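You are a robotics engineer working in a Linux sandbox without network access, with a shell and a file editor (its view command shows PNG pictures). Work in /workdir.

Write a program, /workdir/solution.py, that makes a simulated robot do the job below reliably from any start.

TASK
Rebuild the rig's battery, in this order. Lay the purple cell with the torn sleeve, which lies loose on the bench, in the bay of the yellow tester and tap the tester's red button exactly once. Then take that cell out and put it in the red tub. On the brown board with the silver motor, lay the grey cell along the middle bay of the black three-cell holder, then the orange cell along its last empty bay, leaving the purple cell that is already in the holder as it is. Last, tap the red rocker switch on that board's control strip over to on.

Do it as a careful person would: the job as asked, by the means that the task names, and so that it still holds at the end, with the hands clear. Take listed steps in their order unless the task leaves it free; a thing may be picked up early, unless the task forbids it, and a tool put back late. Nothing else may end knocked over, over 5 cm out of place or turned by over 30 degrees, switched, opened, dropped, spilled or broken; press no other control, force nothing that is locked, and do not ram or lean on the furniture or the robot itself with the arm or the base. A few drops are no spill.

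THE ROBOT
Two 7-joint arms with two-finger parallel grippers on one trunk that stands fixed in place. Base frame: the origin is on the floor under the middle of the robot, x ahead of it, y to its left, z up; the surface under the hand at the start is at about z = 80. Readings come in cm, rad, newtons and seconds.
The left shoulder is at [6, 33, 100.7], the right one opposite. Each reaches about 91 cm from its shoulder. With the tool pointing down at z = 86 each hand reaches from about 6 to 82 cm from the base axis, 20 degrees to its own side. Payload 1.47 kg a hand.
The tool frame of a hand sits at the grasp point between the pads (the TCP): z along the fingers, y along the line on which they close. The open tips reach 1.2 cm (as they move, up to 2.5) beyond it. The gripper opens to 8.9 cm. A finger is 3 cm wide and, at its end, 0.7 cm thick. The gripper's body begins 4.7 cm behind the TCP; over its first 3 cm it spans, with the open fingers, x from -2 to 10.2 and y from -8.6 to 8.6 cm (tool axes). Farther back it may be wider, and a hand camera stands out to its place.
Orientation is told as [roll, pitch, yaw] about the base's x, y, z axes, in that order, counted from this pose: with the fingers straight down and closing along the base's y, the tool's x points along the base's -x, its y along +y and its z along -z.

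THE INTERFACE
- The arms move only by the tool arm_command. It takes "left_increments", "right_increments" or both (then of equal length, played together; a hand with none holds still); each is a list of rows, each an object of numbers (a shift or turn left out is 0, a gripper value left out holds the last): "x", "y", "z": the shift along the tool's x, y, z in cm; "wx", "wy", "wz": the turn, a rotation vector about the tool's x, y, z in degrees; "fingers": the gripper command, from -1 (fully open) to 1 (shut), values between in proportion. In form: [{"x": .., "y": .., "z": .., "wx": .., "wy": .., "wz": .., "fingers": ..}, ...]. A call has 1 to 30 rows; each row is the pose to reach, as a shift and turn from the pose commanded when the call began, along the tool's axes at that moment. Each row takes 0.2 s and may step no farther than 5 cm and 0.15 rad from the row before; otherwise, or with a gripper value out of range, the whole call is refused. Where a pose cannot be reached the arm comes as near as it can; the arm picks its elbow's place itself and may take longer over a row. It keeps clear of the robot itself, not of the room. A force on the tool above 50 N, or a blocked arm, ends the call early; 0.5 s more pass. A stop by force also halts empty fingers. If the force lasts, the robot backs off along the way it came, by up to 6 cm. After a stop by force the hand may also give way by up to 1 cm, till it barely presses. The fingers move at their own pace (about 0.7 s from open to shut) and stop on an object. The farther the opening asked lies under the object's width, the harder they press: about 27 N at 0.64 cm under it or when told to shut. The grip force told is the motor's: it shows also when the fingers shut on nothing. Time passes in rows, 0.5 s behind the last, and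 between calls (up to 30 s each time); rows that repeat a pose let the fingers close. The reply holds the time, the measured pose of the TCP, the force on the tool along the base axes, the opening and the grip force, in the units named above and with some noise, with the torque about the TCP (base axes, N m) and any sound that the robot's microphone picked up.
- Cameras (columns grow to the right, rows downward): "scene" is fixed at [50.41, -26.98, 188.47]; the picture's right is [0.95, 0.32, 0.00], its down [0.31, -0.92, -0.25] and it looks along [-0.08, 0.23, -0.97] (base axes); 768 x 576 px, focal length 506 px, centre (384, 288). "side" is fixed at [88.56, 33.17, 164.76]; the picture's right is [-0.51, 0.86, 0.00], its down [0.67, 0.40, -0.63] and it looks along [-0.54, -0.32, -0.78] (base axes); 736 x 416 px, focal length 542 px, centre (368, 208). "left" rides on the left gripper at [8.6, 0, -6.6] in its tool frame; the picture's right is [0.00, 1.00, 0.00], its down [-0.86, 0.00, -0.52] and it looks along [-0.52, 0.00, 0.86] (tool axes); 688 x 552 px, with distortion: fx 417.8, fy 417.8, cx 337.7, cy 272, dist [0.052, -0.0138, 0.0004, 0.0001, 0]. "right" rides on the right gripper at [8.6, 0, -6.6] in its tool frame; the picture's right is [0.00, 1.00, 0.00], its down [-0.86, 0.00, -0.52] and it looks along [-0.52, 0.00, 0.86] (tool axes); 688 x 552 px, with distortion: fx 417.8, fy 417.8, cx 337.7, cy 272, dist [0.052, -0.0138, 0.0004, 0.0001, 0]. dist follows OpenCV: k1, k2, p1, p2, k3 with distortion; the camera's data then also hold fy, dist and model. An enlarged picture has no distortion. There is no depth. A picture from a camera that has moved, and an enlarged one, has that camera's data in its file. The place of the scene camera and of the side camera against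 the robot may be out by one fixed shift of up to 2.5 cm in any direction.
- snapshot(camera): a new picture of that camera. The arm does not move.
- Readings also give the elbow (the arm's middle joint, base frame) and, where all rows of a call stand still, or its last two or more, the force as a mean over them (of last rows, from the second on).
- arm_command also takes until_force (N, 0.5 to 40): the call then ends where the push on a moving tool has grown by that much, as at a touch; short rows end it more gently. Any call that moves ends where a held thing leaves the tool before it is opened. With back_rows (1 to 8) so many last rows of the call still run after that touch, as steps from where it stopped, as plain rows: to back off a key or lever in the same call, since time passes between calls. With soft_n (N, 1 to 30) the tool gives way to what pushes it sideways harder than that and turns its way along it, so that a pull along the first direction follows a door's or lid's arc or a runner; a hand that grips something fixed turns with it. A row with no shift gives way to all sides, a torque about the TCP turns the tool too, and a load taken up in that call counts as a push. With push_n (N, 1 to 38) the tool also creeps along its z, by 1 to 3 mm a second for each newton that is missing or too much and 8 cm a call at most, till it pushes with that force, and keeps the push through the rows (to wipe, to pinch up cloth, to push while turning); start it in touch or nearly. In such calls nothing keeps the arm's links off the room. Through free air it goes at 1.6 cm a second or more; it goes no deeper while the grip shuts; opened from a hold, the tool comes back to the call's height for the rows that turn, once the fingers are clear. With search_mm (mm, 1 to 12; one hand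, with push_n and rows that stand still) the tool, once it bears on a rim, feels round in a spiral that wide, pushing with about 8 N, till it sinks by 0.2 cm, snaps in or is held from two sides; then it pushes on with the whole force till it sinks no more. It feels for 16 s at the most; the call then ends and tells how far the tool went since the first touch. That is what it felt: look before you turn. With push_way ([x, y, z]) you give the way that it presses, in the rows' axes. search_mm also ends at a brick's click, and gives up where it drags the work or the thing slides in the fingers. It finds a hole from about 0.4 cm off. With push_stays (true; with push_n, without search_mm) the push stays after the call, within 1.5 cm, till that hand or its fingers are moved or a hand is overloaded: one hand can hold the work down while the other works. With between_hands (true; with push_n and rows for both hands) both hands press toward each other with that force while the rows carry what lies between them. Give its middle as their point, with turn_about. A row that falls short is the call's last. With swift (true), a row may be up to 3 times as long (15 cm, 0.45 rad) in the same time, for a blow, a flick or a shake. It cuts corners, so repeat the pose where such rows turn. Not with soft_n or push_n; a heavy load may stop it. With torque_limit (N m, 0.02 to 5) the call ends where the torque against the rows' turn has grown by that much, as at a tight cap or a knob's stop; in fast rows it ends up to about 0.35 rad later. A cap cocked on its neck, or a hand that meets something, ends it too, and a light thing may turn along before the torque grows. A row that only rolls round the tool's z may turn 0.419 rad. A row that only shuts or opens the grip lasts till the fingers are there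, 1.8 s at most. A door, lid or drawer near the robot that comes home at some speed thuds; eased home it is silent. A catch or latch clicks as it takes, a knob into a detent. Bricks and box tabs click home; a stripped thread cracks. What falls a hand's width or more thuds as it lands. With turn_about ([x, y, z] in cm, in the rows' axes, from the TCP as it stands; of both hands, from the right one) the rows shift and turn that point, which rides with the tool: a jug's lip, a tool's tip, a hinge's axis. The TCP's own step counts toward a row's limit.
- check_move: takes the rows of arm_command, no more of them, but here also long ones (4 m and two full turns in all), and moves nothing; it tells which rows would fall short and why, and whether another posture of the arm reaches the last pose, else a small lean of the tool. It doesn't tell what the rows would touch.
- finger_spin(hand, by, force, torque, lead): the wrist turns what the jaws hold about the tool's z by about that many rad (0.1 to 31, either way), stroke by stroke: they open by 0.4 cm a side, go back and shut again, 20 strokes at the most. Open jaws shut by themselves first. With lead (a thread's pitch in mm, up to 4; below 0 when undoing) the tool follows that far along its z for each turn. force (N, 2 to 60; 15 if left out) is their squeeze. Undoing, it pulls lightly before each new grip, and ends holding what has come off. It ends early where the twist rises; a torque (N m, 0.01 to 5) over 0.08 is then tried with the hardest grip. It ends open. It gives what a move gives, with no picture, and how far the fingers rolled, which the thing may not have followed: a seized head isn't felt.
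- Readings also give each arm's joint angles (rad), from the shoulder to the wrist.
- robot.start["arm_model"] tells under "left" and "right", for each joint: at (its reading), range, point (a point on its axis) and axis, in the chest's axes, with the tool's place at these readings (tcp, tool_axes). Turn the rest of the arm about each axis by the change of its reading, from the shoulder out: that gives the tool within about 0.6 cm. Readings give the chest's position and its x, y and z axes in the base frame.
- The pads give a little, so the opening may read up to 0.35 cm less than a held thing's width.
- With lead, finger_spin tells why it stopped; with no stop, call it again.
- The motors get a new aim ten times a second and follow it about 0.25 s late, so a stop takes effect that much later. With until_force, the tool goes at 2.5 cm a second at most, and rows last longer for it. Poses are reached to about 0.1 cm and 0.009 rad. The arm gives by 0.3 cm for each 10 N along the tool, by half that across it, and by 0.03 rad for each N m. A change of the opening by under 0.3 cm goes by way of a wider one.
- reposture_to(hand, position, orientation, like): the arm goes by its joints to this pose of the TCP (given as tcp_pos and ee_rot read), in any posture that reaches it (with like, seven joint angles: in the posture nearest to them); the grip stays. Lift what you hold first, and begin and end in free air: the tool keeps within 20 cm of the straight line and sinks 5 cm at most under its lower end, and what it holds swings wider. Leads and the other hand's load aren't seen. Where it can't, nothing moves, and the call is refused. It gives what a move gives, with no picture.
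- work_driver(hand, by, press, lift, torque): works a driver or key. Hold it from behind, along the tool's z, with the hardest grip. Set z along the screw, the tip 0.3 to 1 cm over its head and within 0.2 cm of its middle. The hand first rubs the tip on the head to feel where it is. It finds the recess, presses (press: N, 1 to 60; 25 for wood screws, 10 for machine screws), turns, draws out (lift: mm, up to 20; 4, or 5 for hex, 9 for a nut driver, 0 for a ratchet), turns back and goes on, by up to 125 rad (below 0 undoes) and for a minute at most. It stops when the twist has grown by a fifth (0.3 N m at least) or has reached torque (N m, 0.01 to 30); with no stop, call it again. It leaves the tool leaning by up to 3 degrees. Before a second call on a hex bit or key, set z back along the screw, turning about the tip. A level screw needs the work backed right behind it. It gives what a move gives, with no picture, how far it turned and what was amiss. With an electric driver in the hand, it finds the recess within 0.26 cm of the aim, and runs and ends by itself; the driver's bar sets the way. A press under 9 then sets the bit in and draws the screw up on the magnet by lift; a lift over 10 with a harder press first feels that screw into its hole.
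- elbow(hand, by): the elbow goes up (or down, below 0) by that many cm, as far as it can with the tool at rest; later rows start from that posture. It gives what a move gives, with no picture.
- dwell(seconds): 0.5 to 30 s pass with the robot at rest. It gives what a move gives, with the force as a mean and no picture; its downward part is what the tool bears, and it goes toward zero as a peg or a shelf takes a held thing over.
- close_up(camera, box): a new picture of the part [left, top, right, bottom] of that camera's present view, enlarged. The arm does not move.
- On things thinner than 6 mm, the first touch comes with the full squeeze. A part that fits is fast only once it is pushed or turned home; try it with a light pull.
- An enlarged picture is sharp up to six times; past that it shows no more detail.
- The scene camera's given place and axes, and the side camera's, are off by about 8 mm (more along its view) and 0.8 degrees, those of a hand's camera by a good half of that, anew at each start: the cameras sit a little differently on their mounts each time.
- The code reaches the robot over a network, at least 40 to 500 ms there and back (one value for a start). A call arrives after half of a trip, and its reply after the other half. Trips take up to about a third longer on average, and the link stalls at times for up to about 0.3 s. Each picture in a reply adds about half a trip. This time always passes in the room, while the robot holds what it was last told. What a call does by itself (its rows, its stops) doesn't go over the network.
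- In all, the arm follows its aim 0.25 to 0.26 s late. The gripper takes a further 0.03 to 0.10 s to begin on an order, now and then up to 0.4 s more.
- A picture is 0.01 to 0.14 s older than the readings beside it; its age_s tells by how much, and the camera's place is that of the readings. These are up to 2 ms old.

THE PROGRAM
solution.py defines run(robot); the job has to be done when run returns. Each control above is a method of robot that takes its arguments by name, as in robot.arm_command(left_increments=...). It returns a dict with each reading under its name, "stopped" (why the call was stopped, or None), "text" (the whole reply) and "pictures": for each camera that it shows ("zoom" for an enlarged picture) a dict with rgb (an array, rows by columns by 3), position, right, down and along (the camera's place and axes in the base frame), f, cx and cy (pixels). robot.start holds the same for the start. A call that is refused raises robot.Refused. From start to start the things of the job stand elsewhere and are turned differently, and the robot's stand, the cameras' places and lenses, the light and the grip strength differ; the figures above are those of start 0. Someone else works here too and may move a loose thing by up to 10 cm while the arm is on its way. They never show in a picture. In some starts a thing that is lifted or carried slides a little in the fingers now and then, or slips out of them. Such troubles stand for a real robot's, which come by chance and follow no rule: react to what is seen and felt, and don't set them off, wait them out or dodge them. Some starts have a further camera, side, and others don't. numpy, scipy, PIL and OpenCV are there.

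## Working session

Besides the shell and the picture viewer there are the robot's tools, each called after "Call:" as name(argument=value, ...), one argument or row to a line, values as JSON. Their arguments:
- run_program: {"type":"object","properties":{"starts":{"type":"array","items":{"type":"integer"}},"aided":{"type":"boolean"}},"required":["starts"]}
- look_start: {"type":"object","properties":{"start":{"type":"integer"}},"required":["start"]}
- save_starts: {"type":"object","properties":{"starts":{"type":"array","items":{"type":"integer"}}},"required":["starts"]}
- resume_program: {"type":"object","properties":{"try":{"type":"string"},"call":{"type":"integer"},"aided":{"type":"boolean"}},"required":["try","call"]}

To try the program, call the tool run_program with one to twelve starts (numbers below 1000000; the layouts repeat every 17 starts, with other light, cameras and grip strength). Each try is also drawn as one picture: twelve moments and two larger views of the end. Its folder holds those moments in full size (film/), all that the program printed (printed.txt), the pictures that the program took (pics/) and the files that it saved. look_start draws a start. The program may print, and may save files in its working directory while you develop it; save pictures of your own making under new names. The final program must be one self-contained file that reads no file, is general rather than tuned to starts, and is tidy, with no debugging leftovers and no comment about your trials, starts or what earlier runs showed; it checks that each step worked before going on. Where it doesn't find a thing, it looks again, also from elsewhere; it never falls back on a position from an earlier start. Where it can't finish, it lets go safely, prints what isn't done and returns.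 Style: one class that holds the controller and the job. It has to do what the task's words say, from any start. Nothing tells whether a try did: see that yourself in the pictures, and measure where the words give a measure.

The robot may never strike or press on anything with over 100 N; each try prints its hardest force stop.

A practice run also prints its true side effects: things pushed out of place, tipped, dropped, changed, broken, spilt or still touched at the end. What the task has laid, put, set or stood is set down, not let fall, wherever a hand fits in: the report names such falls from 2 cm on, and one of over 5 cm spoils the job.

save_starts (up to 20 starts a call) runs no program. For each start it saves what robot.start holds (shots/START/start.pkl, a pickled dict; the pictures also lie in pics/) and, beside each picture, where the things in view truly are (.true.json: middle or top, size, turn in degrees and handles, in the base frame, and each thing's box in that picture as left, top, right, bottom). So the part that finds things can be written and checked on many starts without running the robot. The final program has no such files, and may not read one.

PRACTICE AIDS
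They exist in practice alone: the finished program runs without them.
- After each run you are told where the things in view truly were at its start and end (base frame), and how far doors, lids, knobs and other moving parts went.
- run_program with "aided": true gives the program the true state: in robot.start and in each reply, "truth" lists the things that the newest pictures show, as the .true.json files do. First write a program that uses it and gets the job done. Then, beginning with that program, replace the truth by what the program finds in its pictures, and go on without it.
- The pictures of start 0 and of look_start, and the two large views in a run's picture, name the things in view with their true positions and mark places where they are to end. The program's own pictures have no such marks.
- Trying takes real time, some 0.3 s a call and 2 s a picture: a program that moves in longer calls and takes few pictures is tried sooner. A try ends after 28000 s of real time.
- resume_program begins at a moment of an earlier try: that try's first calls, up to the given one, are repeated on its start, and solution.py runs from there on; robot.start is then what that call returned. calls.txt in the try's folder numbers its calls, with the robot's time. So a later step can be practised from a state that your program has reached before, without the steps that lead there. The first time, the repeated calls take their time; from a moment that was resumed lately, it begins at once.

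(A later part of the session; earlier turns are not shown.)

```bash
cd /workdir; ls dev | head -80; ls runs | tail -30; wc -l solution.py dev/s1_base.py dev/s2_see.py dev/s3_job.py; cat dev/mk.sh; cat dev/hook.py
```

```text
base.py
common.py
e1.py
e10.py
e2.py
e3.py
e4.py
e5.py
e6.py
e7.py
e8.py
e9.py
ef.py
full.py
g0.png
g1.png
g2.png
h1.py
h10.py
h11.py
h12.py
h13.py
h14.py
h15.py
h16.py
h17.py
h18.py
h19.py
h2.py
h20.py
h21.py
h3.py
h4.py
h5.py
h6.py
h7.py
h8.py
h9.py
held.pkl
held_views.pkl
holder_views.pkl
hook.py
inj.py
inj2.py
inj3.py
kin.py
lg.py
m8.npy
m8cam.npy
m8r.npy
m8tcp.npy
mk.sh
mv.py
o.png
p1_vision.py
q.py
s1_base.py
s1_base_v2.py
s2_see.py
s2_see_v1.py
s2_see_v2.py
s3_job.py
s3_job_v1.py
s3_job_v2.py
sfm.py
t1.py
t2.py
t3.py
t4.py
t5.py
t6.py
t7.py
t8.py
t_lamp.py
u1.py
u2.py
u3.py
u4.py
v.png
v2.png
030_start10096
030_start11115
030_start12134
030_start13153
030_start5001
030_start6020
030_start7039
030_start8058
030_start9077
031_start20402
031_start21424
031_start22445
031_start23466
031_start24487
031_start25508
031_start26529
031_start27550
031_start28554
032_start335582
032_start450440
032_start569762
032_start641527
032_start744983
032_start777438
032_start820246
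032_start83301
032_start875318
032_start877425
032_start915513
032_start936921
  1193 solution.py
   249 dev/s1_base.py
   287 dev/s2_see.py
   657 dev/s3_job.py
  2386 total
#!/bin/bash
cd /workdir/dev; cat s1_base.py s2_see.py s3_job.py > full.py
if [ "$1" = final ]; then cp full.py ../solution.py; else cat full.py hook.py $1 > ../solution.py; fi
python3 -m pyflakes full.py 2>/dev/null; python3 -c "import ast;ast.parse(open('../solution.py').read())"


# ---- development logging ----
import pickle as _pk, time as _tm
np.set_printoptions(suppress=True, precision=2, linewidth=200)
_LOG = []
import builtins as _b
_T = open('trace.txt', 'w')
def print(*a):
    _b.print(*a, file=_T, flush=True)
    if str(a[0]).startswith(('Setback', 'Not done', 'Done')): _b.print(*a)
def _fmt(v):
    if isinstance(v, Record):
        return '{' + ' '.join(f'{k}={_fmt(np.degrees(x) if k in ("yaw","pitch") else x)}' for k, x in vars(v).items() if k in ('centre', 'yaw', 'pitch', 'score', 'parts', 'ring', 'outline')) + '}'
    if isinstance(v, (float, np.floating)): return f'{v:.2f}'
    if isinstance(v, tuple): return '(' + ', '.join(_fmt(x) for x in v) + ')'
    if isinstance(v, np.ndarray) and v.ndim == 2: return 'R'
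    if callable(v): return ''
    return str(v)
_Q = []
def _wrap(name):
    f = getattr(BatteryJob, name)
    def g(self, *a, **k):
        r = f(self, *a, **k)
        print(f"[{self.reading['time_s']:.0f}s #{len(_LOG)} {(self.hand or '-')[0]}] {name}", ' '.join(_fmt(x) for x in a if isinstance(x, (str, float))), '->', _fmt(r))
        return r
    setattr(BatteryJob, name, g)
for _n in ('look_down_on', 'home_in', 'measure_grip', 'touch', 'press', 'tap', 'put_aside', 'straighten', 'draw_clear', 'pick_up'): _wrap(_n)
def _wrapf(name):
    f = globals()[name]
    def g(*a, **k):
        r = f(*a, **k); print('     ', name, _fmt(r) if name != 'camera_mount' else (r[0][:3], np.degrees(r[0][3:]), _fmt(r[1]), round(r[2], 2))); return r
    globals()[name] = g
for _n in ('camera_mount', 'shows_result', 'lamp_is_lit', 'lies_in', 'see_held_cell'): _wrapf(_n)
_SNAP = [None]
_T2 = open('cells.txt', 'w')
_N = [0]; _REPLIES = []; REPLAY = None
class _Proxy:
    def __init__(self, r):
        self._r = r; self._old = []; self.start = r.start; self.Refused = r.Refused
        if REPLAY:
            old = _pk.load(open(f'/workdir/runs/{REPLAY[0]}/replies.pkl', 'rb'))
            self.start = old[0]; self._old = old[1:REPLAY[1] + 1]
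        _REPLIES.append(self.start)
    def __getattr__(self, n):
        def call(**k):
            _N[0] += 1
            r = self._old.pop(0) if self._old else getattr(self._r, n)(**k)
            _REPLIES.append(r)
            if n == 'snapshot': _SNAP[0] = r
            return r
        return call
_look = BatteryJob.look
def _look2(self, camera):
    v = _look(self, camera)
    snap = _SNAP[0]
    T = snap.get('truth') or []
    T = T['things'] if isinstance(T, dict) else T
    _LOG.append(dict(camera=camera, pic=snap['pictures'][camera], white=self.whites[camera], eye=v.given_eye, mount=self.mounts.get(camera), pose=self.pose(camera) if camera in OUTWARD else None, held=self.held and (self.held.name, self.held.way), truth={t['name']: t for t in T}, known={k: (t.centre, t.yaw) for k, t in self.known.items()}))
    return v
BatteryJob.look = _look2
_play = BatteryJob.play
def _play2(self, poses, opening=None, **o):
    try:
        return _play(self, poses, opening, **o)
    finally:
        r = self.reading; h = self.hand; F = np.array(r[h + '_ft_force'])
        ex = [l for l in r['text'].split('\n') if l.startswith('heard')]
        q = np.array(r[h + '_joint angles']); _Q.append((r['time_s'], h, q, np.array(r[h + '_tcp_pos']), np.array(r[h + '_elbow']), F, r['text'] if r['stopped'] or 'back_rows' in o else ''))
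        if np.linalg.norm(F) > 4 or ex: print('        F', F, r[h + '_tcp_pos'], ex or '')
        T = r.get('truth') or []
        T = T['things'] if isinstance(T, dict) else T
        p, ax = self.pose(h)
        near = [t for t in T if 'lithium' in t['name'] and 'centre' in t and np.linalg.norm(np.array(t['centre']) - p) < 9]
        _b.print(f"c{_N[0]} {r['time_s']:.1f}s {h[0]} tcp {p} gap {r[h + '_finger_gap']:.2f} F {F}", *[f"| {t['name'][:6]} {t['centre']} yaw {t['yaw']} z {t['foot_top_z']} tool {(np.array(t['centre']) - p) @ ax}" for t in near if t['name'][:6] != 'purple'], file=_T2, flush=True)
BatteryJob.play = _play2
def run(robot):
    t = _tm.process_time()
    try: BatteryJob(_Proxy(robot)).run()
    finally:
        _pk.dump(_LOG, open('log.pkl', 'wb')); _pk.dump(_Q, open('q.pkl', 'wb')); _pk.dump(_REPLIES, open('replies.pkl', 'wb')); print('cpu', round(_tm.process_time() - t))
```

```bash
cd /workdir; cat dev/s1_base.py
```

```text
"""Tests the torn cell, bins it, refills the battery holder and switches the load on.

Lengths are in cm, angles in rad, forces in N, places in the robot's base frame.
"""
import itertools
from functools import partial
from types import SimpleNamespace as Record

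import cv2
import numpy as np
from scipy import ndimage
from scipy.optimize import least_squares
from scipy.spatial.transform import Rotation

UP = np.array([0.0, 0.0, 1.0])
BENCH = 80.0
WORK_AREA = (np.array([14.0, -72.0]), np.array([88.0, 58.0]))

# The arms: which way y points outward, and how far the wrist, behind the tool, reaches.
OUTWARD = {"left": 1, "right": -1}
WRIST, WRIST_REACH, LEAST_REACH = 26.0, 71.0, 22.0
CRUISE_HEIGHT, CARRY_HEIGHT, SURVEY_HEIGHT = BENCH + 10.0, BENCH + 7.9, BENCH + 28.0
# Places for a wide look, the first also for rest: x, y outward, and the side of the camera.
LOOKOUTS = ((34, 44, 1), (36, 12, 1), (40, 32, -1), (58, 22, 1), (40, 2, -1))

# The hand, in tool axes.
TOOL_DOWN = np.diag([-1.0, 1.0, -1.0])
CAMERA_IN_TOOL = np.array([8.65, 0.0, -6.63])
CAMERA_AXES = Rotation.from_euler("zy", [np.pi / 2, -0.543]).as_matrix()
FULL_OPENING, GRASP_OPENING, PRESS_OPENING = 8.9, 3.2, 0.9
TIP, FINGER_HALF_WIDTH = 2.48, 1.5

TORN, GREY, ORANGE = "torn cell", "grey cell", "orange cell"
SLEEVES = {TORN: "purple", GREY: "grey", ORANGE: "orange"}

# An 18650 cell: the black ring lies this far from the middle, toward the plus end.
RADIUS, HALF_LENGTH, RING = 0.92, 3.25, 2.68
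# The bare caps lie this far from the middle; their radii are at the plus and the minus end.
CAP, CAP_RADII = 3.19, {1: 0.56, -1: 0.63}
CELL_BOX = (-2.6, 2.6, -0.6, 0.6)
# A cell is held toward its minus end and by the very fingertips, to clear a bay's walls.
GRIP_SHIFT, GRIP_DEPTH = 0.7, 2.26
LAY_TILT, LEVER_SHIFT = 0.16, 1.7
# From the tool's point to the axis of a cell under the fingertips, at PRESS_OPENING.
PRESS_DEPTH = 3.16

# The tester: x runs from the middle of its bay toward plus, y toward the display.
TESTER_DISPLAY = (-1.29, 3.69, 2.66, 5.135, 1.93)
TESTER_STRIP = (-3.09, 3.09, -0.39, 0.39, 1.3)
TESTER_BUTTON = np.array([-2.9, 3.9, 2.55])
TESTER_SEAT = np.array([0.22, 0.0, 2.22])
TESTER_WALL = 2.1

# The board, from the cell in the holder: x toward its plus end, y toward the empty bays.
HOLDER_HEIGHT, BAY_PITCH, BAY_STAGGER = 1.4, 1.97, 0.48
BOARD_FRONT = 16.5
ROCKER_HINT = np.array([22.6, 11.9, 0.0])
ROCKER_HEIGHT = 2.55

TUB_LENGTH, TUB_WIDTH, TUB_HEIGHT = 11.0, 9.0, 4.0

# Hue in degrees, and the least saturation.
COLOURS = {"purple": (245, 300, 0.28), "orange": (12, 33, 0.62), "yellow": (33, 56, 0.55),
           "red": (-18, 14, 0.42), "brown": (22, 48, 0.3), "green": (62, 165, 0.25)}


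def heading(yaw):
    return np.array([np.cos(yaw), np.sin(yaw), 0.0])


def bearing(vector):
    return np.arctan2(vector[1], vector[0])


def wrapped(angle):
    return (angle + np.pi) % (2 * np.pi) - np.pi


def turn(axis, angle):
    return Rotation.from_rotvec(np.asarray(axis, float) * angle).as_matrix()


def twist(start, end):
    """The rotation vector from one set of axes to another, in the first."""
    return Rotation.from_matrix(start.T @ end).as_rotvec()


def at_height(place, height):
    return np.array([place[0], place[1], height])


def on(thing, points):
    """Points given in a thing's own axes, in the base frame."""
    return np.asarray(points) @ turn(UP, thing.yaw).T + thing.centre


def span(a, b):
    """The level distance between two places."""
    return float(np.hypot(a[0] - b[0], a[1] - b[1]))


def upright(yaw):
    """Tool axes with the fingers down and the camera on the side that yaw points to."""
    return turn(UP, yaw + np.pi) @ TOOL_DOWN


def leaning(axes, toward, angle):
    """These tool axes, leant so that the fingers point toward a level direction."""
    return turn(np.cross(toward, UP), angle) @ axes


def project(view, points):
    """The pixels (column, row) at which a view shows these points."""
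    local = (points - view.eye) @ view.axes
    flat = local[..., :2] / np.maximum(local[..., 2:], 1e-3)
    r2 = np.minimum((flat ** 2).sum(-1, keepdims=True), 2.0)
    k1, k2, p1, p2 = view.dist[:4]
    x, y = flat[..., :1], flat[..., 1:]
    skew = np.concatenate([2 * p1 * x * y + p2 * (r2 + 2 * x * x),
                           2 * p2 * x * y + p1 * (r2 + 2 * y * y)], -1)
    return (flat * (1 + k1 * r2 + k2 * r2 * r2) + skew) * view.focal + view.centre


def mounted(view, mount):
    """The view as it is if its camera sits off its given place by this shift and turn."""
    return Record(**{**vars(view), "eye": view.given_eye + view.given_axes @ mount[:3],
                     "axes": view.given_axes @ turn(mount[3:], 1)})


def sample(image, pixels):
    pixels = pixels.astype(np.float32)
    return cv2.remap(image, pixels[..., 0], pixels[..., 1], cv2.INTER_LINEAR,
                     borderMode=cv2.BORDER_REPLICATE)


def in_picture(view, pixels):
    return ((pixels >= 0) & (pixels <= np.array(view.rgb.shape[1::-1]) - 1)).all(-1)


def plan_view(view, height, pitch, around=None, reach=None):
    """The picture laid out flat at a height above the bench: all of it, or round a thing."""
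    low, high = (around.centre[:2] - reach, around.centre[:2] + reach) if around else WORK_AREA
    grid = np.meshgrid(*(np.arange(a, b, pitch) for a, b in zip(low, high)), indexing="ij")
    places = np.dstack(grid + (np.full_like(grid[0], BENCH + height),))
    pixels = project(view, places)
    seen = in_picture(view, pixels)
    rgb = sample(cv2.GaussianBlur(view.rgb, (0, 0), 0.8), pixels) * seen[..., None]
    hue, saturation, value = cv2.split(cv2.cvtColor(rgb, cv2.COLOR_RGB2HSV))
    return Record(places=places, pitch=pitch, seen=seen, hue=hue, saturation=saturation,
                  value=value)


def coloured(plan, colour):
    """Where a plan view shows this colour. A value of 1 is as bright as the bench."""
    if colour == "bench":
        return (plan.saturation < 0.2) & (plan.value > 0.55)
    if colour == "grey":
        size = int(3.6 / plan.pitch)
        ground = ndimage.grey_closing(plan.value, size=(size, size))
        return ((plan.saturation < 0.24) & (plan.value > 0.22)
                & (plan.value < 0.86 * np.maximum(ground, 0.9)))
    low, high, saturation = COLOURS[colour]
    return (((plan.hue - low) % 360 < high - low) & (plan.saturation > saturation)
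            & (plan.value > 0.14))


def share(plan, mask, origin, yaw, box):
    """The part of a box (x from, x to, y from, y to, in a thing's axes) that the mask fills."""
    local = (plan.places - origin) @ turn(UP, yaw)
    inside = ((local[..., 0] > box[0]) & (local[..., 0] < box[1]) & (local[..., 1] > box[2])
              & (local[..., 1] < box[3]) & plan.seen)
    return float(mask[inside].mean()) if inside.any() else 0.0


def blobs(plan, mask, least, most):
    """The patches of a mask with an area in these bounds, each as its smallest rectangle."""
    count, labels, stats, _ = cv2.connectedComponentsWithStats(mask.astype(np.uint8))
    rim = ndimage.binary_dilation(~plan.seen, border_value=1)
    for label in range(1, count):
        area = stats[label, cv2.CC_STAT_AREA] * plan.pitch ** 2
        if least < area < most:
            places = plan.places[labels == label]
            middle, size, angle = cv2.minAreaRect(places[:, :2].astype(np.float32))
            yield Record(centre=np.array([*middle, places[0, 2]]), area=area, length=max(size),
                         width=min(size), yaw=np.radians(angle + 90 * (size[1] > size[0])),
                         whole=not rim[labels == label].any())


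def contour_evidence(view, outline, reach):
    """How much the picture looks like an outline, across each of its points.

    An outline is a list of (points, kind): an "edge" is a step in colour, a "line" a dark stroke.
    """
    offsets = np.arange(-reach, reach + 0.01, 0.5)
    pixels, normals, evidence = [], [], []
    for points, kind in outline:
        at = project(view, points)
        along = np.gradient(at, axis=0)
        along /= np.linalg.norm(along, axis=1, keepdims=True) + 1e-9
        across = along[:, ::-1] * [1, -1]
        rays = at[:, None] + offsets[:, None] * across[:, None]
        profile = np.mean([sample(view.log, rays + side * along[:, None])
                           for side in (-1.5, 0, 1.5)], axis=0)
        if kind == "edge":
            slope = ndimage.gaussian_filter1d(profile, 1.6, axis=1, order=1, mode="nearest")
            strength = np.linalg.norm(slope, axis=2) / 0.06
        else:
            blur = max(2.0, 0.07 * view.focal / np.linalg.norm(points[0] - view.eye))
            bend = ndimage.gaussian_filter1d(profile.mean(2), blur, axis=1, order=2, mode="nearest")
            strength = np.maximum(bend, 0) * blur ** 2 / 0.04
        pixels.append(at)
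        normals.append(across)
        evidence.append(strength / (1 + strength) * in_picture(view, rays))
    return np.concatenate(pixels), np.concatenate(normals), np.concatenate(evidence), offsets


def outline_pixels(view, outline):
    return project(view, np.concatenate([points for points, _ in outline]))


def align(view, shape, guess, leeway, pull=0.0):
    """The values near a guess at which the outline shape(values, view) fits the picture best.

    Searches ever finer grids, and also gives each part's evidence, from 0 to 1, at the best fit.
    """
    values, leeway = np.array(guess, float), np.array(leeway, float)
    steps = 15 if len(values) < 4 else 9
    grid = np.array(list(itertools.product(np.linspace(-1, 1, steps), repeat=len(values))))
    for scale in (1.0, 0.5, 0.25, 0.1, 0.04):
        trials = grid * leeway * scale
        outline = shape(values, view)
        slopes = np.stack([outline_pixels(view, shape(values + nudge * 0.01, view))
                           - outline_pixels(view, outline) for nudge in np.diag(leeway)]) * 100
        reach = np.ceil(min(90, np.linalg.norm(slopes, axis=2).sum(0).max() * scale)) + 6
        _, normals, evidence, offsets = contour_evidence(view, outline, reach)
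        slopes = (slopes * normals).sum(2)
        coarseness = np.median(np.abs(slopes).max(0)) * scale * 2 / (steps - 1)
        evidence = ndimage.maximum_filter1d(evidence, 1 + 2 * int(coarseness), axis=1)
        at = np.clip((grid * scale @ slopes + reach) * 2, 0, len(offsets) - 1.001)
        index, point = at.astype(int), np.arange(len(evidence))
        below, above = evidence[point, index], evidence[point, index + 1]
        scores = below + (above - below) * (at - index)
        strain = (((values + trials - guess) / leeway) ** 2 * pull).sum(1)
        best = np.argmax(scores.mean(1) - strain)
        values += trials[best]
    parts = np.split(scores[best], np.cumsum([len(points) for points, _ in outline])[:-1])
    return values, np.array([part.mean() for part in parts])
```

```bash
cd /workdir; cat dev/s2_see.py
```

```text
def cell_outline(centre, plus, eye):
    """Both flanks, the plus end, the minus end and the ring of a cell."""
    toward = eye - centre - (eye - centre) @ plus * plus
    distance = np.linalg.norm(toward)
    toward, side = toward / distance, np.cross(plus, toward / distance)

    def surface(along, around, radius=RADIUS):
        along, around = (part[:, None] for part in np.broadcast_arrays(along, around))
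        return centre + along * plus + radius * (np.cos(around) * toward + np.sin(around) * side)

    graze = np.arccos(RADIUS / distance)
    outline = [(surface(np.linspace(-2.9, 2.5, 16), sign * graze), "edge") for sign in (1, -1)]
    for end in (1, -1):
        face_shows = end * (eye - centre) @ plus > HALF_LENGTH
        arc = np.linspace(-0.9, 0.9, 10) + np.pi * face_shows
        outline.append((surface(end * (HALF_LENGTH - 0.06), arc, RADIUS - 0.06), "edge"))
    return outline + [(surface(RING, np.linspace(-1.1, 1.1, 20)), "line")]


def fit_cell(view, centre, yaws, slack, yaw_pull=0.0):
    """A level cell near this place and one of these yaws, which point to its plus end."""
    def shape(values, view):
        return cell_outline(np.array([*values[:2], centre[2]]), heading(values[2]), view.eye)

    fits = [align(view, shape, [*centre[:2], yaw], [slack, slack, 0.2 * slack], [0, 0, yaw_pull])
            for yaw in yaws]
    values, parts = max(fits, key=lambda fit: fit[1].mean() + fit[1][4] / 4)
    return Record(centre=np.array([*values[:2], centre[2]]), yaw=wrapped(values[2]),
                  outline=parts[:4].mean(), ring=parts[4], score=parts.mean() + parts[4] / 2)


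def cell_candidates(plan, colour):
    """Places where a plan view shows a cell-sized bar of this colour, the likeliest first."""
    mask = coloured(plan, colour).astype(np.float32)
    half = int(5 / plan.pitch)
    x, y = np.mgrid[-half:half + 1, -half:half + 1] * plan.pitch
    yaws = np.arange(0, np.pi, np.pi / 24)
    scores = []
    for yaw in yaws:
        along = np.abs(x * np.cos(yaw) + y * np.sin(yaw))
        across = np.abs(y * np.cos(yaw) - x * np.sin(yaw))
        zones = [(along < 3.1) & (across < 0.8), (along < 3.3) & (np.abs(across - 1.75) < 0.4),
                 (np.abs(along - 4.3) < 0.4) & (across < 1.0)]
        kernel = sum(weight * zone / zone.sum() for weight, zone in zip((1, -0.7, -0.5), zones))
        scores.append(cv2.filter2D(mask, -1, kernel.astype(np.float32)))
    score, which = np.max(scores, axis=0), np.argmax(scores, axis=0)
    for _ in range(7):
        at = np.unravel_index(score.argmax(), score.shape)
        if score[at] < 0.36:
            return
        yield Record(centre=plan.places[at], yaw=yaws[which[at]], fill=float(score[at]))
        score[np.linalg.norm(plan.places - plan.places[at], axis=2) < 3] = 0


def see_loose_cells(colour, view, near=None, reach=None, fallen=False):
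    """Cells of this colour that lie on the bare bench or, if one has fallen, on anything low.

    Shadows and clutter look much like a cell, so a doubtful one has to show its ring.
    A cell's room is the direction in which the bench beside it is bare, if there is one.
    """
    least_ring = (0.0, 0.45, 0.6)[fallen + (colour == "grey" and near is not None)]
    spread = (-0.25, 0.0, 0.25) if near else (0.0,)
    for height in (0.0, 0.7, 1.4, 2.1) if fallen else (0.0,):
        plan = plan_view(view, height + RADIUS, 0.16, near, reach)
        bench, sleeve = coloured(plan, "bench") | coloured(plan, "grey"), coloured(plan, colour)
        bars = list(cell_candidates(plan, colour))
        if near:
            expected = at_height(near.centre, BENCH + height + RADIUS)
            bars.append(Record(centre=expected, yaw=near.yaw))
        for bar in bars:
            left, right = (share(plan, bench, bar.centre, bar.yaw, (-4, 4, *side))
                           for side in ((1.5, 4.2), (-4.2, -1.5)))
            bare = max(left, right) > 0.75
            if fallen or bare:
                yaws = [bar.yaw + flip + off for flip in (0, np.pi) for off in spread]
                cell = fit_cell(view, bar.centre, yaws, 0.8)
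                filled = share(plan, sleeve, cell.centre, cell.yaw, CELL_BOX)
                if (cell.outline > 0.27 and cell.ring >= least_ring
                        and filled > (0.8 if fallen else 0.45)):
                    cell.score += (filled if near else bar.fill) + min(left, right) - 0.05 * height
                    cell.on_bench = bare and height == 0
                    cell.room = bar.yaw + np.copysign(np.pi / 2, left - right) if bare else None
                    yield cell


def lies_in(colour, view, bay):
    """Whether a cell of this colour lies along a bay, on its lips or in its seat.

    The gloss of an empty bay looks grey, so the grey cell has to show its ring.
    """
    for centre in (bay.centre, bay.centre + 0.7 * UP):
        plan = plan_view(view, centre[2] - BENCH, 0.1, bay, 5.0)
        cell = fit_cell(view, centre, (bay.yaw,), 0.5)
        filled = share(plan, coloured(plan, colour), cell.centre, cell.yaw, CELL_BOX)
        if filled > 0.7 and (colour != "grey" or cell.ring > 0.4):
            return True
    return False


def see_holders(view, near=None, reach=None, last=None, crowded=False):
    """The purple cell at the back of the black holder, with its other bays on the left of it.

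    A held cell may hide the board, so a holder that was seen before is known by its cell alone.
    In a crowded one a flank may be hidden, so it counts as turned only if that fits clearly better.
    """
    plan = plan_view(view, HOLDER_HEIGHT, 0.16, near, reach)
    bench, brown = coloured(plan, "bench"), coloured(plan, "brown")
    for bar in cell_candidates(plan, "purple"):
        def left(yaw, mask, *across):
            return share(plan, mask, bar.centre, yaw, (-3.5, 3.5, *across))

        def likeness(yaw):
            if last:
                return np.cos(yaw - last.yaw)
            return left(yaw, brown, 6.0, 8.0) - 2 * left(yaw, brown, 1.3, 4.4)

        yaw = max(bar.yaw, bar.yaw + np.pi, key=likeness)
        on_board = (left(yaw, brown, 6.0, 8.0) > 0.25 and left(yaw, brown, 1.3, 2.6) < 0.15
                    and left(yaw, bench, 5.5, 7.0) < 0.3)
        if on_board or (last and likeness(yaw) > 0.8):
            cell = fit_cell(view, bar.centre, (yaw,), 0.6)
            if last and crowded:
                unturned = fit_cell(view, bar.centre, (last.yaw,), 0.6, yaw_pull=0.3)
                cell = unturned if unturned.score > cell.score - 0.08 else cell
            if cell.outline > 0.36 and (near is None or (cell.ring > 0.3 and bar.fill > 0.6)):
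                cell.score += bar.fill + likeness(yaw)
                yield cell


def see_held_cell(view, way):
    """The held cell, from a view in tool axes. way is the sign of its plus end's x."""
    around, across = np.linspace(0, 2 * np.pi, 24, endpoint=False)[:, None], np.array([0, 1.0, 0])

    def plus(pitch):
        return np.array([way * np.cos(pitch), 0.0, np.sin(pitch)])

    def shape(values, view):
        centre, axis = values[:3], plus(values[3])
        circle = np.cos(around) * np.cross(axis, across) + np.sin(around) * across
        cap = centre + way * CAP * axis + CAP_RADII[way] * circle
        return cell_outline(centre, axis, view.eye) + [(cap, "edge")]

    fits = [align(view, shape, [way * GRIP_SHIFT + slide, 0.0, GRIP_DEPTH, 0.0],
                  [0.6, 0.08, 0.4, 0.16], pull=[0.0, 0.01, 0.12, 0.12]) for slide in (0, -0.8, 0.8)]
    values, parts = max(fits, key=lambda fit: fit[1].mean())
    return Record(centre=values[:3], plus=plus(values[3]), pitch=values[3], score=parts.mean())


def rectangle(x0, x1, y0, y1, z):
    corners = np.array([[x0, y0, z], [x1, y0, z], [x1, y1, z], [x0, y1, z], [x0, y0, z]])
    parts = np.linspace(0.08, 0.92, 14)[:, None]
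    return [a + parts * (b - a) for a, b in zip(corners, corners[1:])]


def tester_at(values):
    """The tester at x, y and yaw, and perhaps a height above the bench."""
    return Record(centre=np.array([*values[:2], BENCH + sum(values[3:])]), yaw=values[2])


def tester_outline(values, view=None, with_bay=True):
    sides = rectangle(*TESTER_DISPLAY) + (rectangle(*TESTER_STRIP) if with_bay else [])
    return [(on(tester_at(values), side), "edge") for side in sides]


def see_testers(view, near=None, reach=None):
    """The yellow tester, known by its red button, its case and its display."""
    plan = plan_view(view, TESTER_BUTTON[2] - 0.2, 0.12, near, reach)
    yellow = coloured(plan, "yellow").astype(np.float32)
    yaws = np.radians(np.arange(0, 360, 3))
    display = partial(tester_outline, with_bay=False)
    case, window = (-4.2, 4.2, -1.0, 6.4), (-1.1, 3.5, 2.9, 4.9)
    for button in blobs(plan, coloured(plan, "red"), 0.4, 3.0):
        scores = 0
        for weight, (x0, x1, y0, y1) in ((1, case), (-0.5, window)):
            points = np.mgrid[x0:x1:24j, y0:y1:24j, :1].reshape(3, -1).T - TESTER_BUTTON
            turned = np.stack([points @ turn(UP, yaw).T for yaw in yaws]) + button.centre
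            at = (turned - plan.places[0, 0])[..., 1::-1] / plan.pitch
            scores = scores + weight * sample(yellow, at).mean(1)
        if scores.max() > 0.33:
            yaw = yaws[scores.argmax()]
            origin = button.centre - turn(UP, yaw) @ TESTER_BUTTON
            values, _ = align(view, display, [*origin[:2], yaw], [0.7, 0.7, 0.18])
            _, parts = align(view, display, [*values, 0.0], [0.5, 0.5, 0.04, 1.2])
            if parts.mean() > 0.55 and parts.min() > 0.25:
                yield Record(**vars(tester_at(values)), score=parts.mean() + scores.max())


def shows_result(view, tester):
    """Whether the tester's display is lit and has digits, not dashes, in its result field."""
    plan = plan_view(view, TESTER_DISPLAY[4], 0.03, tester, 7.0)
    lit = coloured(plan, "green")
    if share(plan, lit, tester.centre, tester.yaw, (-1.0, 3.4, 3.0, 4.9)) < 0.6:
        return False
    ink = np.clip(0.9 - plan.value / np.percentile(plan.value[lit], 75), 0, 1)
    return share(plan, ink, tester.centre, tester.yaw, (1.7, 3.3, 4.05, 4.8)) > 0.06


def tub_outline(values, view):
    """The tub's rim, and its edge against the bench: the foot of a wall that faces the camera."""
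    tub = Record(centre=np.array([*values[:2], BENCH]), yaw=values[2])
    outline = []
    for side in rectangle(-TUB_LENGTH / 2, TUB_LENGTH / 2, -TUB_WIDTH / 2, TUB_WIDTH / 2, 0.0):
        foot, rim = on(tub, side), on(tub, side + TUB_HEIGHT * UP)
        faces = (view.eye - foot.mean(0)) @ (foot.mean(0) - tub.centre) > 0
        outline += [(rim, "edge"), (foot if faces else rim, "edge")]
    return outline


def see_tubs(view, near=None, reach=None):
    plan = plan_view(view, TUB_HEIGHT, 0.2, near, reach)
    red = ndimage.binary_closing(coloured(plan, "red"), iterations=2)
    for blob in blobs(plan, red, 35, 200):
        misfit = abs(blob.length - TUB_LENGTH) + abs(blob.width - TUB_WIDTH)
        if blob.length > TUB_WIDTH - 0.5 and blob.width > TUB_WIDTH - 2.0 and misfit < 8:
            fits = [align(view, tub_outline, [*blob.centre[:2], yaw], [1.6, 1.6, 0.15])
                    for yaw in (blob.yaw, blob.yaw + np.pi / 2)]
            values, parts = max(fits, key=lambda fit: fit[1].mean())
            yield Record(centre=np.array([*values[:2], BENCH]), yaw=values[2],
                         score=1 + parts.mean() - misfit / 16)


def see_rockers(view, near, reach):
    """The red rocker in its dark strip; yaw runs from one of its sides to the other."""
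    plan = plan_view(view, ROCKER_HEIGHT, 0.06, near, reach)
    dark = (plan.saturation < 0.35) & (plan.value < 0.62)
    red = ndimage.binary_opening(ndimage.binary_fill_holes(coloured(plan, "red")), iterations=3)
    for blob in blobs(plan, red, 1.2, 4.5):
        strip = min(share(plan, dark, blob.centre, blob.yaw, (-0.9, 0.9, *side))
                    for side in ((1.0, 1.5), (-1.5, -1.0)))
        if blob.whole and 1.5 < blob.length < 2.9 and 0.85 < blob.width < 1.8 and strip > 0.5:
            yield Record(centre=blob.centre, yaw=blob.yaw, score=strip)


def lamp_is_lit(view, rocker):
    """Whether the lamp beside the rocker shines: it then has a wide green halo."""
    plan = plan_view(view, ROCKER_HEIGHT - 0.3, 0.03, rocker, 2.6)
    return (coloured(plan, "green") & (plan.value > 0.42)).sum() * plan.pitch ** 2 > 0.15


def camera_mount(views, testers):
    """How a hand camera sits off its given place, from several views of the empty tester.

    Also gives the tester's place and the share of its edge points that agree with the result.
    """
    marks = []
    for view, tester in zip(views, testers):
        values, _ = align(view, tester_outline, [*tester.centre[:2], tester.yaw, 0.0],
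                          [0.5, 0.5, 0.05, 1.0])
        pixels, normals, evidence, offsets = contour_evidence(view, tester_outline(values), 5)
        weights = np.maximum(evidence - 0.8 * evidence.max(1, keepdims=True), 0) + 1e-9
        found = pixels + normals * (weights @ offsets / weights.sum(1))[:, None]
        marks.append((found, normals, evidence.max(1) > 0.5))

    def misses(values):
        outline = tester_outline(values[6:])
        return np.concatenate([
            ((outline_pixels(mounted(view, values[:6]), outline) - found) * normals).sum(1)[clear]
            for view, (found, normals, clear) in zip(views, marks)])

    def cost(values, tolerance):
        miss = misses(values) / tolerance
        return np.concatenate([np.sign(miss) * np.sqrt(np.log1p(miss ** 2)) * tolerance,
                               values[:3] / 0.35, values[3:6] / 0.005, values[9:] / 0.04])

    values = np.r_[np.zeros(6), testers[0].centre[:2], testers[0].yaw, 0.0]
    for tolerance in (8.0, 2.0, 0.8):
        values = least_squares(cost, values, x_scale="jac", args=(tolerance,)).x
    return values[:6], tester_at(values[6:9]), float(np.mean(np.abs(misses(values)) < 1.2))


def make_view(picture, white):
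    """A picture with the bench as its white, and its camera's data."""
    u, _, vt = np.linalg.svd(np.column_stack([picture[key] for key in ("right", "down", "along")]))
    rgb = picture["rgb"].astype(np.float32) / white
    eye = np.array(picture["position"], float)
    return Record(rgb=rgb, log=np.log(rgb + 0.2), eye=eye, axes=u @ vt, given_eye=eye,
                  given_axes=u @ vt, focal=picture["f"], dist=picture.get("dist", np.zeros(5)),
                  centre=np.array([picture["cx"], picture["cy"]]) - 0.5)


def bench_white(picture):
    pixels = picture["rgb"].reshape(-1, 3).astype(np.float32)
    brightest = pixels.max(1)
    plain = pixels[(np.ptp(pixels, axis=1) < 0.3 * brightest) & (brightest > 70)]
    return np.median(plain, axis=0)
```

```bash
cd /workdir; sed -n 1,340p dev/s3_job.py
```

```text
def facing(thing, way):
    """The yaw of a hand whose camera is at a thing's plus end (way 1) or minus end (way -1)."""
    return thing.yaw + (way < 0) * np.pi


def tester_bay(tester):
    """rest: how high over its seat a held cell is when the fingertips land beside the bay.

    stand: the place over which the hand leaves its camera a free view of the bay's landmark.
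    """
    return Record(centre=on(tester, TESTER_SEAT), yaw=tester.yaw, rest=0.1, lean=0.0,
                  stand=on(tester, [0, -1.0, 0]))


def holder_bay(index, holder):
    """The cells alternate in direction. A slight lean takes one finger over the neighbour."""
    odd = index % 2
    return Record(centre=on(holder, [-BAY_STAGGER * odd, BAY_PITCH * index, 0.0]),
                  yaw=holder.yaw + np.pi * odd, rest=0.8, lean=0.18,
                  stand=on(holder, [-0.5, 4.8, 0]))


def best_of(things):
    return max(things, key=lambda thing: thing.score, default=None)


class BatteryJob:
    """The controller and the job. One hand works at a time while the other rests aside.

    A step that goes wrong raises RuntimeError, and is begun again with empty hands.
    """

    def __init__(self, robot):
        start = robot.start
        self.robot, self.reading = robot, start
        self.aim = {hand: self.pose(hand) for hand in OUTWARD}
        self.shoulder = {hand: np.dot(start["arm_model"][hand]["point"][0], start["chest axes"])
                         + start["chest position"] for hand in OUTWARD}
        pictures = start["pictures"]
        self.whites = {camera: bench_white(pictures[camera]) for camera in pictures}
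        self.overview = [make_view(pictures[camera], self.whites[camera]) for camera in pictures]
        self.mounts, self.eye_errors = {}, {hand: [] for hand in OUTWARD}
        self.finders = {"tester": see_testers, "holder": self.see_holders, "tub": see_tubs}
        self.finders.update({cell: partial(self.see_cells, cell) for cell in (TORN, GREY, ORANGE)})
        # Where things were last seen, where they are likely to be, and where they were lost.
        self.known, self.leads, self.doubts = {}, {}, []
        # Places on the bench that a cell was taken from, and the cells let go in a bay.
        self.clearings, self.laid = [], set()
        self.hand = self.held = self.view = None
        self.tapped = False

    # Moving

    def pose(self, hand):
        axes = Rotation.from_euler("xyz", self.reading[f"{hand}_ee_rot"]).as_matrix() @ TOOL_DOWN
        return np.array(self.reading[f"{hand}_tcp_pos"], float), axes

    def opening(self):
        return self.reading[f"{self.hand}_finger_gap"]

    def wrist(self, hand, place, yaw):
        """About where the last joint stands when the hand is at this place and yaw."""
        return wrapped(OUTWARD[hand] * (yaw - bearing(place - self.shoulder[hand])))

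    def easier_way(self, *things):
        """The end of these things at which the camera leaves the wrist the most room."""
        return min((1, -1), key=lambda way: max(
            abs(self.wrist(self.hand, thing.centre, facing(thing, way))) for thing in things))

    def reaches(self, hand, place, axes):
        return np.linalg.norm(place - WRIST * axes[:, 2] - self.shoulder[hand]) < WRIST_REACH

    def nearer_hand(self, place):
        return min(OUTWARD, key=lambda hand: span(place, self.shoulder[hand]))

    def play(self, poses, opening=None, **options):
        """One call through these poses. Tells whether it ended at a touch that was asked for."""
        origin, frame = self.aim[self.hand]
        rows = []
        for place, axes in poses:
            values = np.r_[(place - origin) @ frame, np.degrees(twist(frame, axes))]
            rows.append(dict(zip(("x", "y", "z", "wx", "wy", "wz"), values.tolist())))
            if opening is not None:
                rows[-1]["fingers"] = 1 - 2 * opening / FULL_OPENING
        self.reading = self.robot.arm_command(**{f"{self.hand}_increments": rows}, **options)
        trouble = self.reading["stopped"]
        if not trouble and "out of reach" in self.reading["text"]:
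            trouble = "out of reach"
        cut_short = trouble or "back_rows" in options
        self.aim[self.hand] = self.pose(self.hand) if cut_short else poses[-1]
        if self.held and self.opening() < 1.4:
            name, self.held = self.held.name, None
            self.expect(name, self.pose(self.hand)[0])
            raise RuntimeError(f"the {name} slipped out of the fingers")
        if trouble and not ("until_force" in options and "as was asked" in trouble):
            raise RuntimeError(f"the {self.hand} arm stopped: {trouble}")
        return bool(trouble)

    def move(self, *path, pace=3.0, opening=None, **options):
        """Goes straight from pose to pose, so many cm a row. Tells whether a touch ended it."""
        poses = []
        for (start, frame), (end, axes) in zip((self.aim[self.hand], *path), path):
            swing = twist(frame, axes)
            count = int(max(np.linalg.norm(end - start) / pace, np.linalg.norm(swing) / 0.12)) + 1
            poses += [(start + (end - start) * part, frame @ turn(swing, part))
                      for part in np.arange(1, count + 1) / count]
        poses.append(poses[-1])
        return any(self.play(poses[first:first + 24], opening, **options)
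                   for first in range(0, len(poses), 24))

    def shift(self, by, **options):
        place, axes = self.aim[self.hand]
        return self.move((place + by, axes), **options)

    def rise(self, height, **options):
        """Goes straight up or down to this height."""
        return self.shift((height - self.aim[self.hand][0][2]) * UP, **options)

    def set_fingers(self, opening):
        self.play([self.aim[self.hand]] * 4, opening)

    def settle(self, place, axes):
        """Goes to a pose in free air, and makes up for what the arm misses it by."""
        for _ in range(3):
            self.move((place, axes), pace=2.0)
            self.aim[self.hand] = at, frame = self.pose(self.hand)
            if np.abs(at - place).max() < 0.06 and np.abs(twist(frame, axes)).max() < 0.008:
                return

    def touch(self, depth, force):
        """Goes down till the hand meets something, and gives the tool's height there."""
        self.shift(-depth * UP, pace=0.3, until_force=force)
        return self.pose(self.hand)[0][2]

    def travel(self, place, axes, opening=None):
        """Goes over what stands on the bench to a pose, turning the way that the wrist allows."""
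        start, frame = self.aim[self.hand]
        level = CARRY_HEIGHT if self.held else CRUISE_HEIGHT
        first, last = (at_height(end, max(end[2], level)) for end in (start, place))
        if not self.reaches(self.hand, last, axes):
            raise RuntimeError(f"a place is out of the {self.hand} arm's reach")
        shoulder, yaw = self.shoulder[self.hand], bearing(axes[:, 0])
        roll = self.wrist(self.hand, place, yaw) - self.reading[f"{self.hand}_joint angles"][6]
        about = OUTWARD[self.hand] * roll + bearing(place - shoulder) - bearing(start - shoulder)
        total = about + wrapped(yaw - bearing(frame[:, 0]) - about)
        tilt = Rotation.from_matrix(axes @ turn(UP, total) @ frame.T).as_rotvec()
        count = int(abs(total)) + 1
        path = [(first + (last - first) * part, turn(tilt, part) @ frame @ turn(UP, -total * part))
                for part in np.arange(count + 1) / count]
        if opening is not None and start[2] < level - 0.5:
            self.move(path.pop(0))
        self.move(*path, (place, axes), opening=opening)

    def lookout(self, hand, index):
        x, y, side = LOOKOUTS[index]
        place = np.array([x, y * OUTWARD[hand], SURVEY_HEIGHT])
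        return place, upright(side * OUTWARD[hand] * np.pi / 2)

    def use(self, hand):
        """Sends the working hand to rest, unless it is this one, and goes on with this one."""
        if self.hand not in (None, hand):
            self.travel(*self.lookout(self.hand, 0))
        self.hand = hand

    def stow(self, hand):
        """Brings an arm from free air to its resting place, elbow up and with the wrist free."""
        place, axes = self.lookout(hand, 0)
        swing = -OUTWARD[hand] * bearing(place - self.shoulder[hand])
        posture = [swing, -0.6, 0.0, 2.3, 0.0, 1.4, self.wrist(hand, place, bearing(axes[:, 0]))]
        orientation = Rotation.from_matrix(axes @ TOOL_DOWN).as_euler("xyz")
        self.reading = self.robot.reposture_to(hand=hand, position=place.tolist(),
                                               orientation=orientation.tolist(),
                                               like=[float(angle) for angle in posture])
        self.aim[hand] = self.pose(hand)

    # Looking

    def look(self, camera):
        picture = self.robot.snapshot(camera=camera)["pictures"][camera]
        view = make_view(picture, self.whites[camera])
        if camera in OUTWARD:
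            place, axes = self.pose(camera)
            self.eye_errors[camera].append(view.eye - place - axes @ CAMERA_IN_TOOL)
            view.given_eye = view.eye - np.mean(self.eye_errors[camera], axis=0)
            view = mounted(view, self.mounts.get(camera, np.zeros(6)))
        self.view = view
        return view

    def expect(self, name, place):
        self.leads[name] = Record(centre=at_height(place, BENCH), yaw=0.0, score=9.0)

    def see_cells(self, name, view, near=None, reach=None):
        """Loose cells of this name's colour. The purple one in the holder is not among them."""
        lead = self.leads.get(name)
        fallen = bool(lead and near and span(lead.centre, near.centre) < 24)
        return [cell for cell in see_loose_cells(SLEEVES[name], view, near, reach, fallen)
                if name != TORN or span(cell.centre, self.known["holder"].centre) > 8]

    def see_holders(self, view, near=None, reach=None):
        crowded = GREY in self.laid and not self.held
        return see_holders(view, near, reach, self.known.get("holder"), crowded)

    def look_down_on(self, name, hint):
        """Looks for a thing round the place of a hint, from high above it."""
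        outward = bearing(hint.centre - self.shoulder[self.hand])
        yaw = bearing(self.aim[self.hand][1][:, 0])
        yaw = outward + np.clip(wrapped(yaw - outward), -2.0, 2.0)
        over = at_height(hint.centre + 2.5 * heading(yaw), BENCH + 20.0)
        while not self.reaches(self.hand, over, upright(yaw)):
            over -= heading(outward)
        while span(over, self.shoulder[self.hand]) < LEAST_REACH:
            over += heading(outward)
        self.travel(over, upright(yaw))
        return best_of(self.finders[name](self.look(self.hand), near=hint, reach=16.0))

    def survey(self):
        self.use(None)
        return [self.look(camera) for camera in self.whites]

    def wide_views(self):
        """Pictures of the bench: those in hand, then new ones from ever more places."""
        yield self.overview
        self.overview = self.survey()
        yield self.overview
        for hand, index in itertools.product(OUTWARD, range(1, len(LOOKOUTS))):
            self.use(hand)
            self.travel(*self.lookout(hand, index), opening=FULL_OPENING)
            yield [self.look(hand)]

    def locate(self, name):
        """Where a thing was last seen. If that isn't known, follows up hints till one holds."""
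        if name in self.known:
            return self.known[name]
        tried, farthest = [], 72 if name in SLEEVES else 82
        for views in self.wide_views():
            hints = [hint for view in views for hint in self.finders[name](view)]
            hints += [self.leads[name]] if name in self.leads else []
            hints.sort(key=lambda hint: sum(span(hint.centre, place) < 3 for place in self.doubts)
                       - hint.score)
            limit = len(tried) + 2
            for hint in hints:
                hand = self.nearer_hand(hint.centre)
                if (len(tried) < limit and all(span(hint.centre, place) > 4 for place in tried)
                        and span(hint.centre, self.shoulder[hand]) < farthest):
                    tried.append(hint.centre)
                    self.use(hand)
                    thing = self.look_down_on(name, hint)
                    if thing:
                        self.known[name] = thing
                        return thing
        raise RuntimeError(f"the {name} is nowhere to be seen")

    def home_in(self, name, viewpoint, opening=None):
        """Goes to viewpoint(thing) till a picture from there shows the thing where expected."""
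        thing = self.known[name]
        for _ in range(4):
            self.travel(*viewpoint(thing), opening=opening)
            seen = best_of(self.finders[name](self.look(self.hand), near=thing, reach=14.0))
            there = (seen and span(seen.centre, thing.centre) < 1.0
                     and abs(np.sin(seen.yaw - thing.yaw)) < 0.2)
            thing = seen or self.look_down_on(name, thing)
            if not thing:
                break
            self.known[name] = thing
            if there:
                return thing
        self.doubts.append(self.known.pop(name).centre)
        raise RuntimeError(f"lost sight of the {name}")

    def measure_grip(self):
        """Finds in the last picture how the held cell lies in the fingers."""
        view = Record(**{**vars(self.view), "given_eye": CAMERA_IN_TOOL, "given_axes": CAMERA_AXES})
        grip = see_held_cell(mounted(view, self.mounts[self.hand]), self.held.way)
        if (grip.score < 0.43 or abs(grip.pitch) > 0.09 or abs(grip.centre[2] - GRIP_DEPTH) > 0.28
                or abs(grip.centre[0] - self.held.way * GRIP_SHIFT) > 0.9):
            raise RuntimeError(f"the {self.held.name} lies badly in the fingers")
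        return grip

    # Handling cells

    def grip(self):
        """Shuts the fingers, and tells whether they closed on something as thick as a cell."""
        self.set_fingers(0.0)
        return 1.55 < self.opening() < 2.15

    def pick_up(self, name, goal):
        """Takes a loose cell with the hand that suits both it and the place where it is to go.

        Tells whether it lay on the bench, so that the grip is good enough for a bay.
        """
        self.locate("holder")
        cell = self.locate(name)
        self.use(min(OUTWARD, key=lambda hand: max(span(cell.centre, self.shoulder[hand]) + 15,
                                                   span(goal.centre, self.shoulder[hand]))))

        def viewpoint(cell):
            spot = Record(centre=on(cell, [-GRIP_SHIFT, 0, 0]), yaw=cell.yaw)
            return (at_height(spot.centre, CRUISE_HEIGHT),
                    self.work_axes(spot, self.easier_way(cell, goal), 0.0))

        cell = self.home_in(name, viewpoint, GRASP_OPENING)
        axes = viewpoint(cell)[1]
        grasp = on(cell, [-GRIP_SHIFT, 0, 0 if cell.on_bench else -0.8]) - GRIP_DEPTH * axes[:, 2]
        self.travel(at_height(grasp, BENCH + TUB_HEIGHT + TIP + 0.7), axes)
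        landed = self.move((grasp, axes), pace=0.4, until_force=3.0)
        self.settle(self.aim[self.hand][0] + 0.15 * landed * UP, axes)
        if not self.grip():
            if landed and cell.room is not None:
                self.draw_clear(cell)
            raise RuntimeError(f"the fingers did not get round the {name}")
        self.held = Record(name=name, way=self.easier_way(cell, goal))
        del self.known[name]
        if self.leads.pop(name, None) is None:
            self.clearings.append(cell)
        self.rise(CARRY_HEIGHT, pace=1.5)
        return cell.on_bench and not landed

    def draw_clear(self, cell):
        """Takes a cell that lies against something by its ends and draws it out into the open."""
        across = Record(centre=at_height(cell.centre, BENCH + 2.25), yaw=cell.room)
        grasp, axes = on(across, [1.1, 0, 0]), upright(facing(across, self.easier_way(across)))
        self.travel(at_height(grasp, CARRY_HEIGHT), axes, opening=8.0)
        self.move((grasp, axes), pace=0.4, until_force=3.0)
        self.set_fingers(6.1)
        self.shift(3.0 * heading(cell.room) + 0.2 * UP, pace=0.5)
        self.set_fingers(8.0)

    def lower(self):
        """Lowers the held cell till it bears. Tells whether that is on the bench or tub floor."""
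        self.rise(BENCH + 5.4, pace=0.5, until_force=4.0)
        return self.touch(self.aim[self.hand][0][2] - BENCH - TIP + 0.1, 3.0) < BENCH + 5.0

    def let_go(self):
        self.held = None
        self.set_fingers(GRASP_OPENING)
        self.rise(CRUISE_HEIGHT)

    def put_aside(self):
        """Sets the held cell down where a cell has lain before, or else nearer along the bench."""
        shoulder = self.shoulder[self.hand]
```

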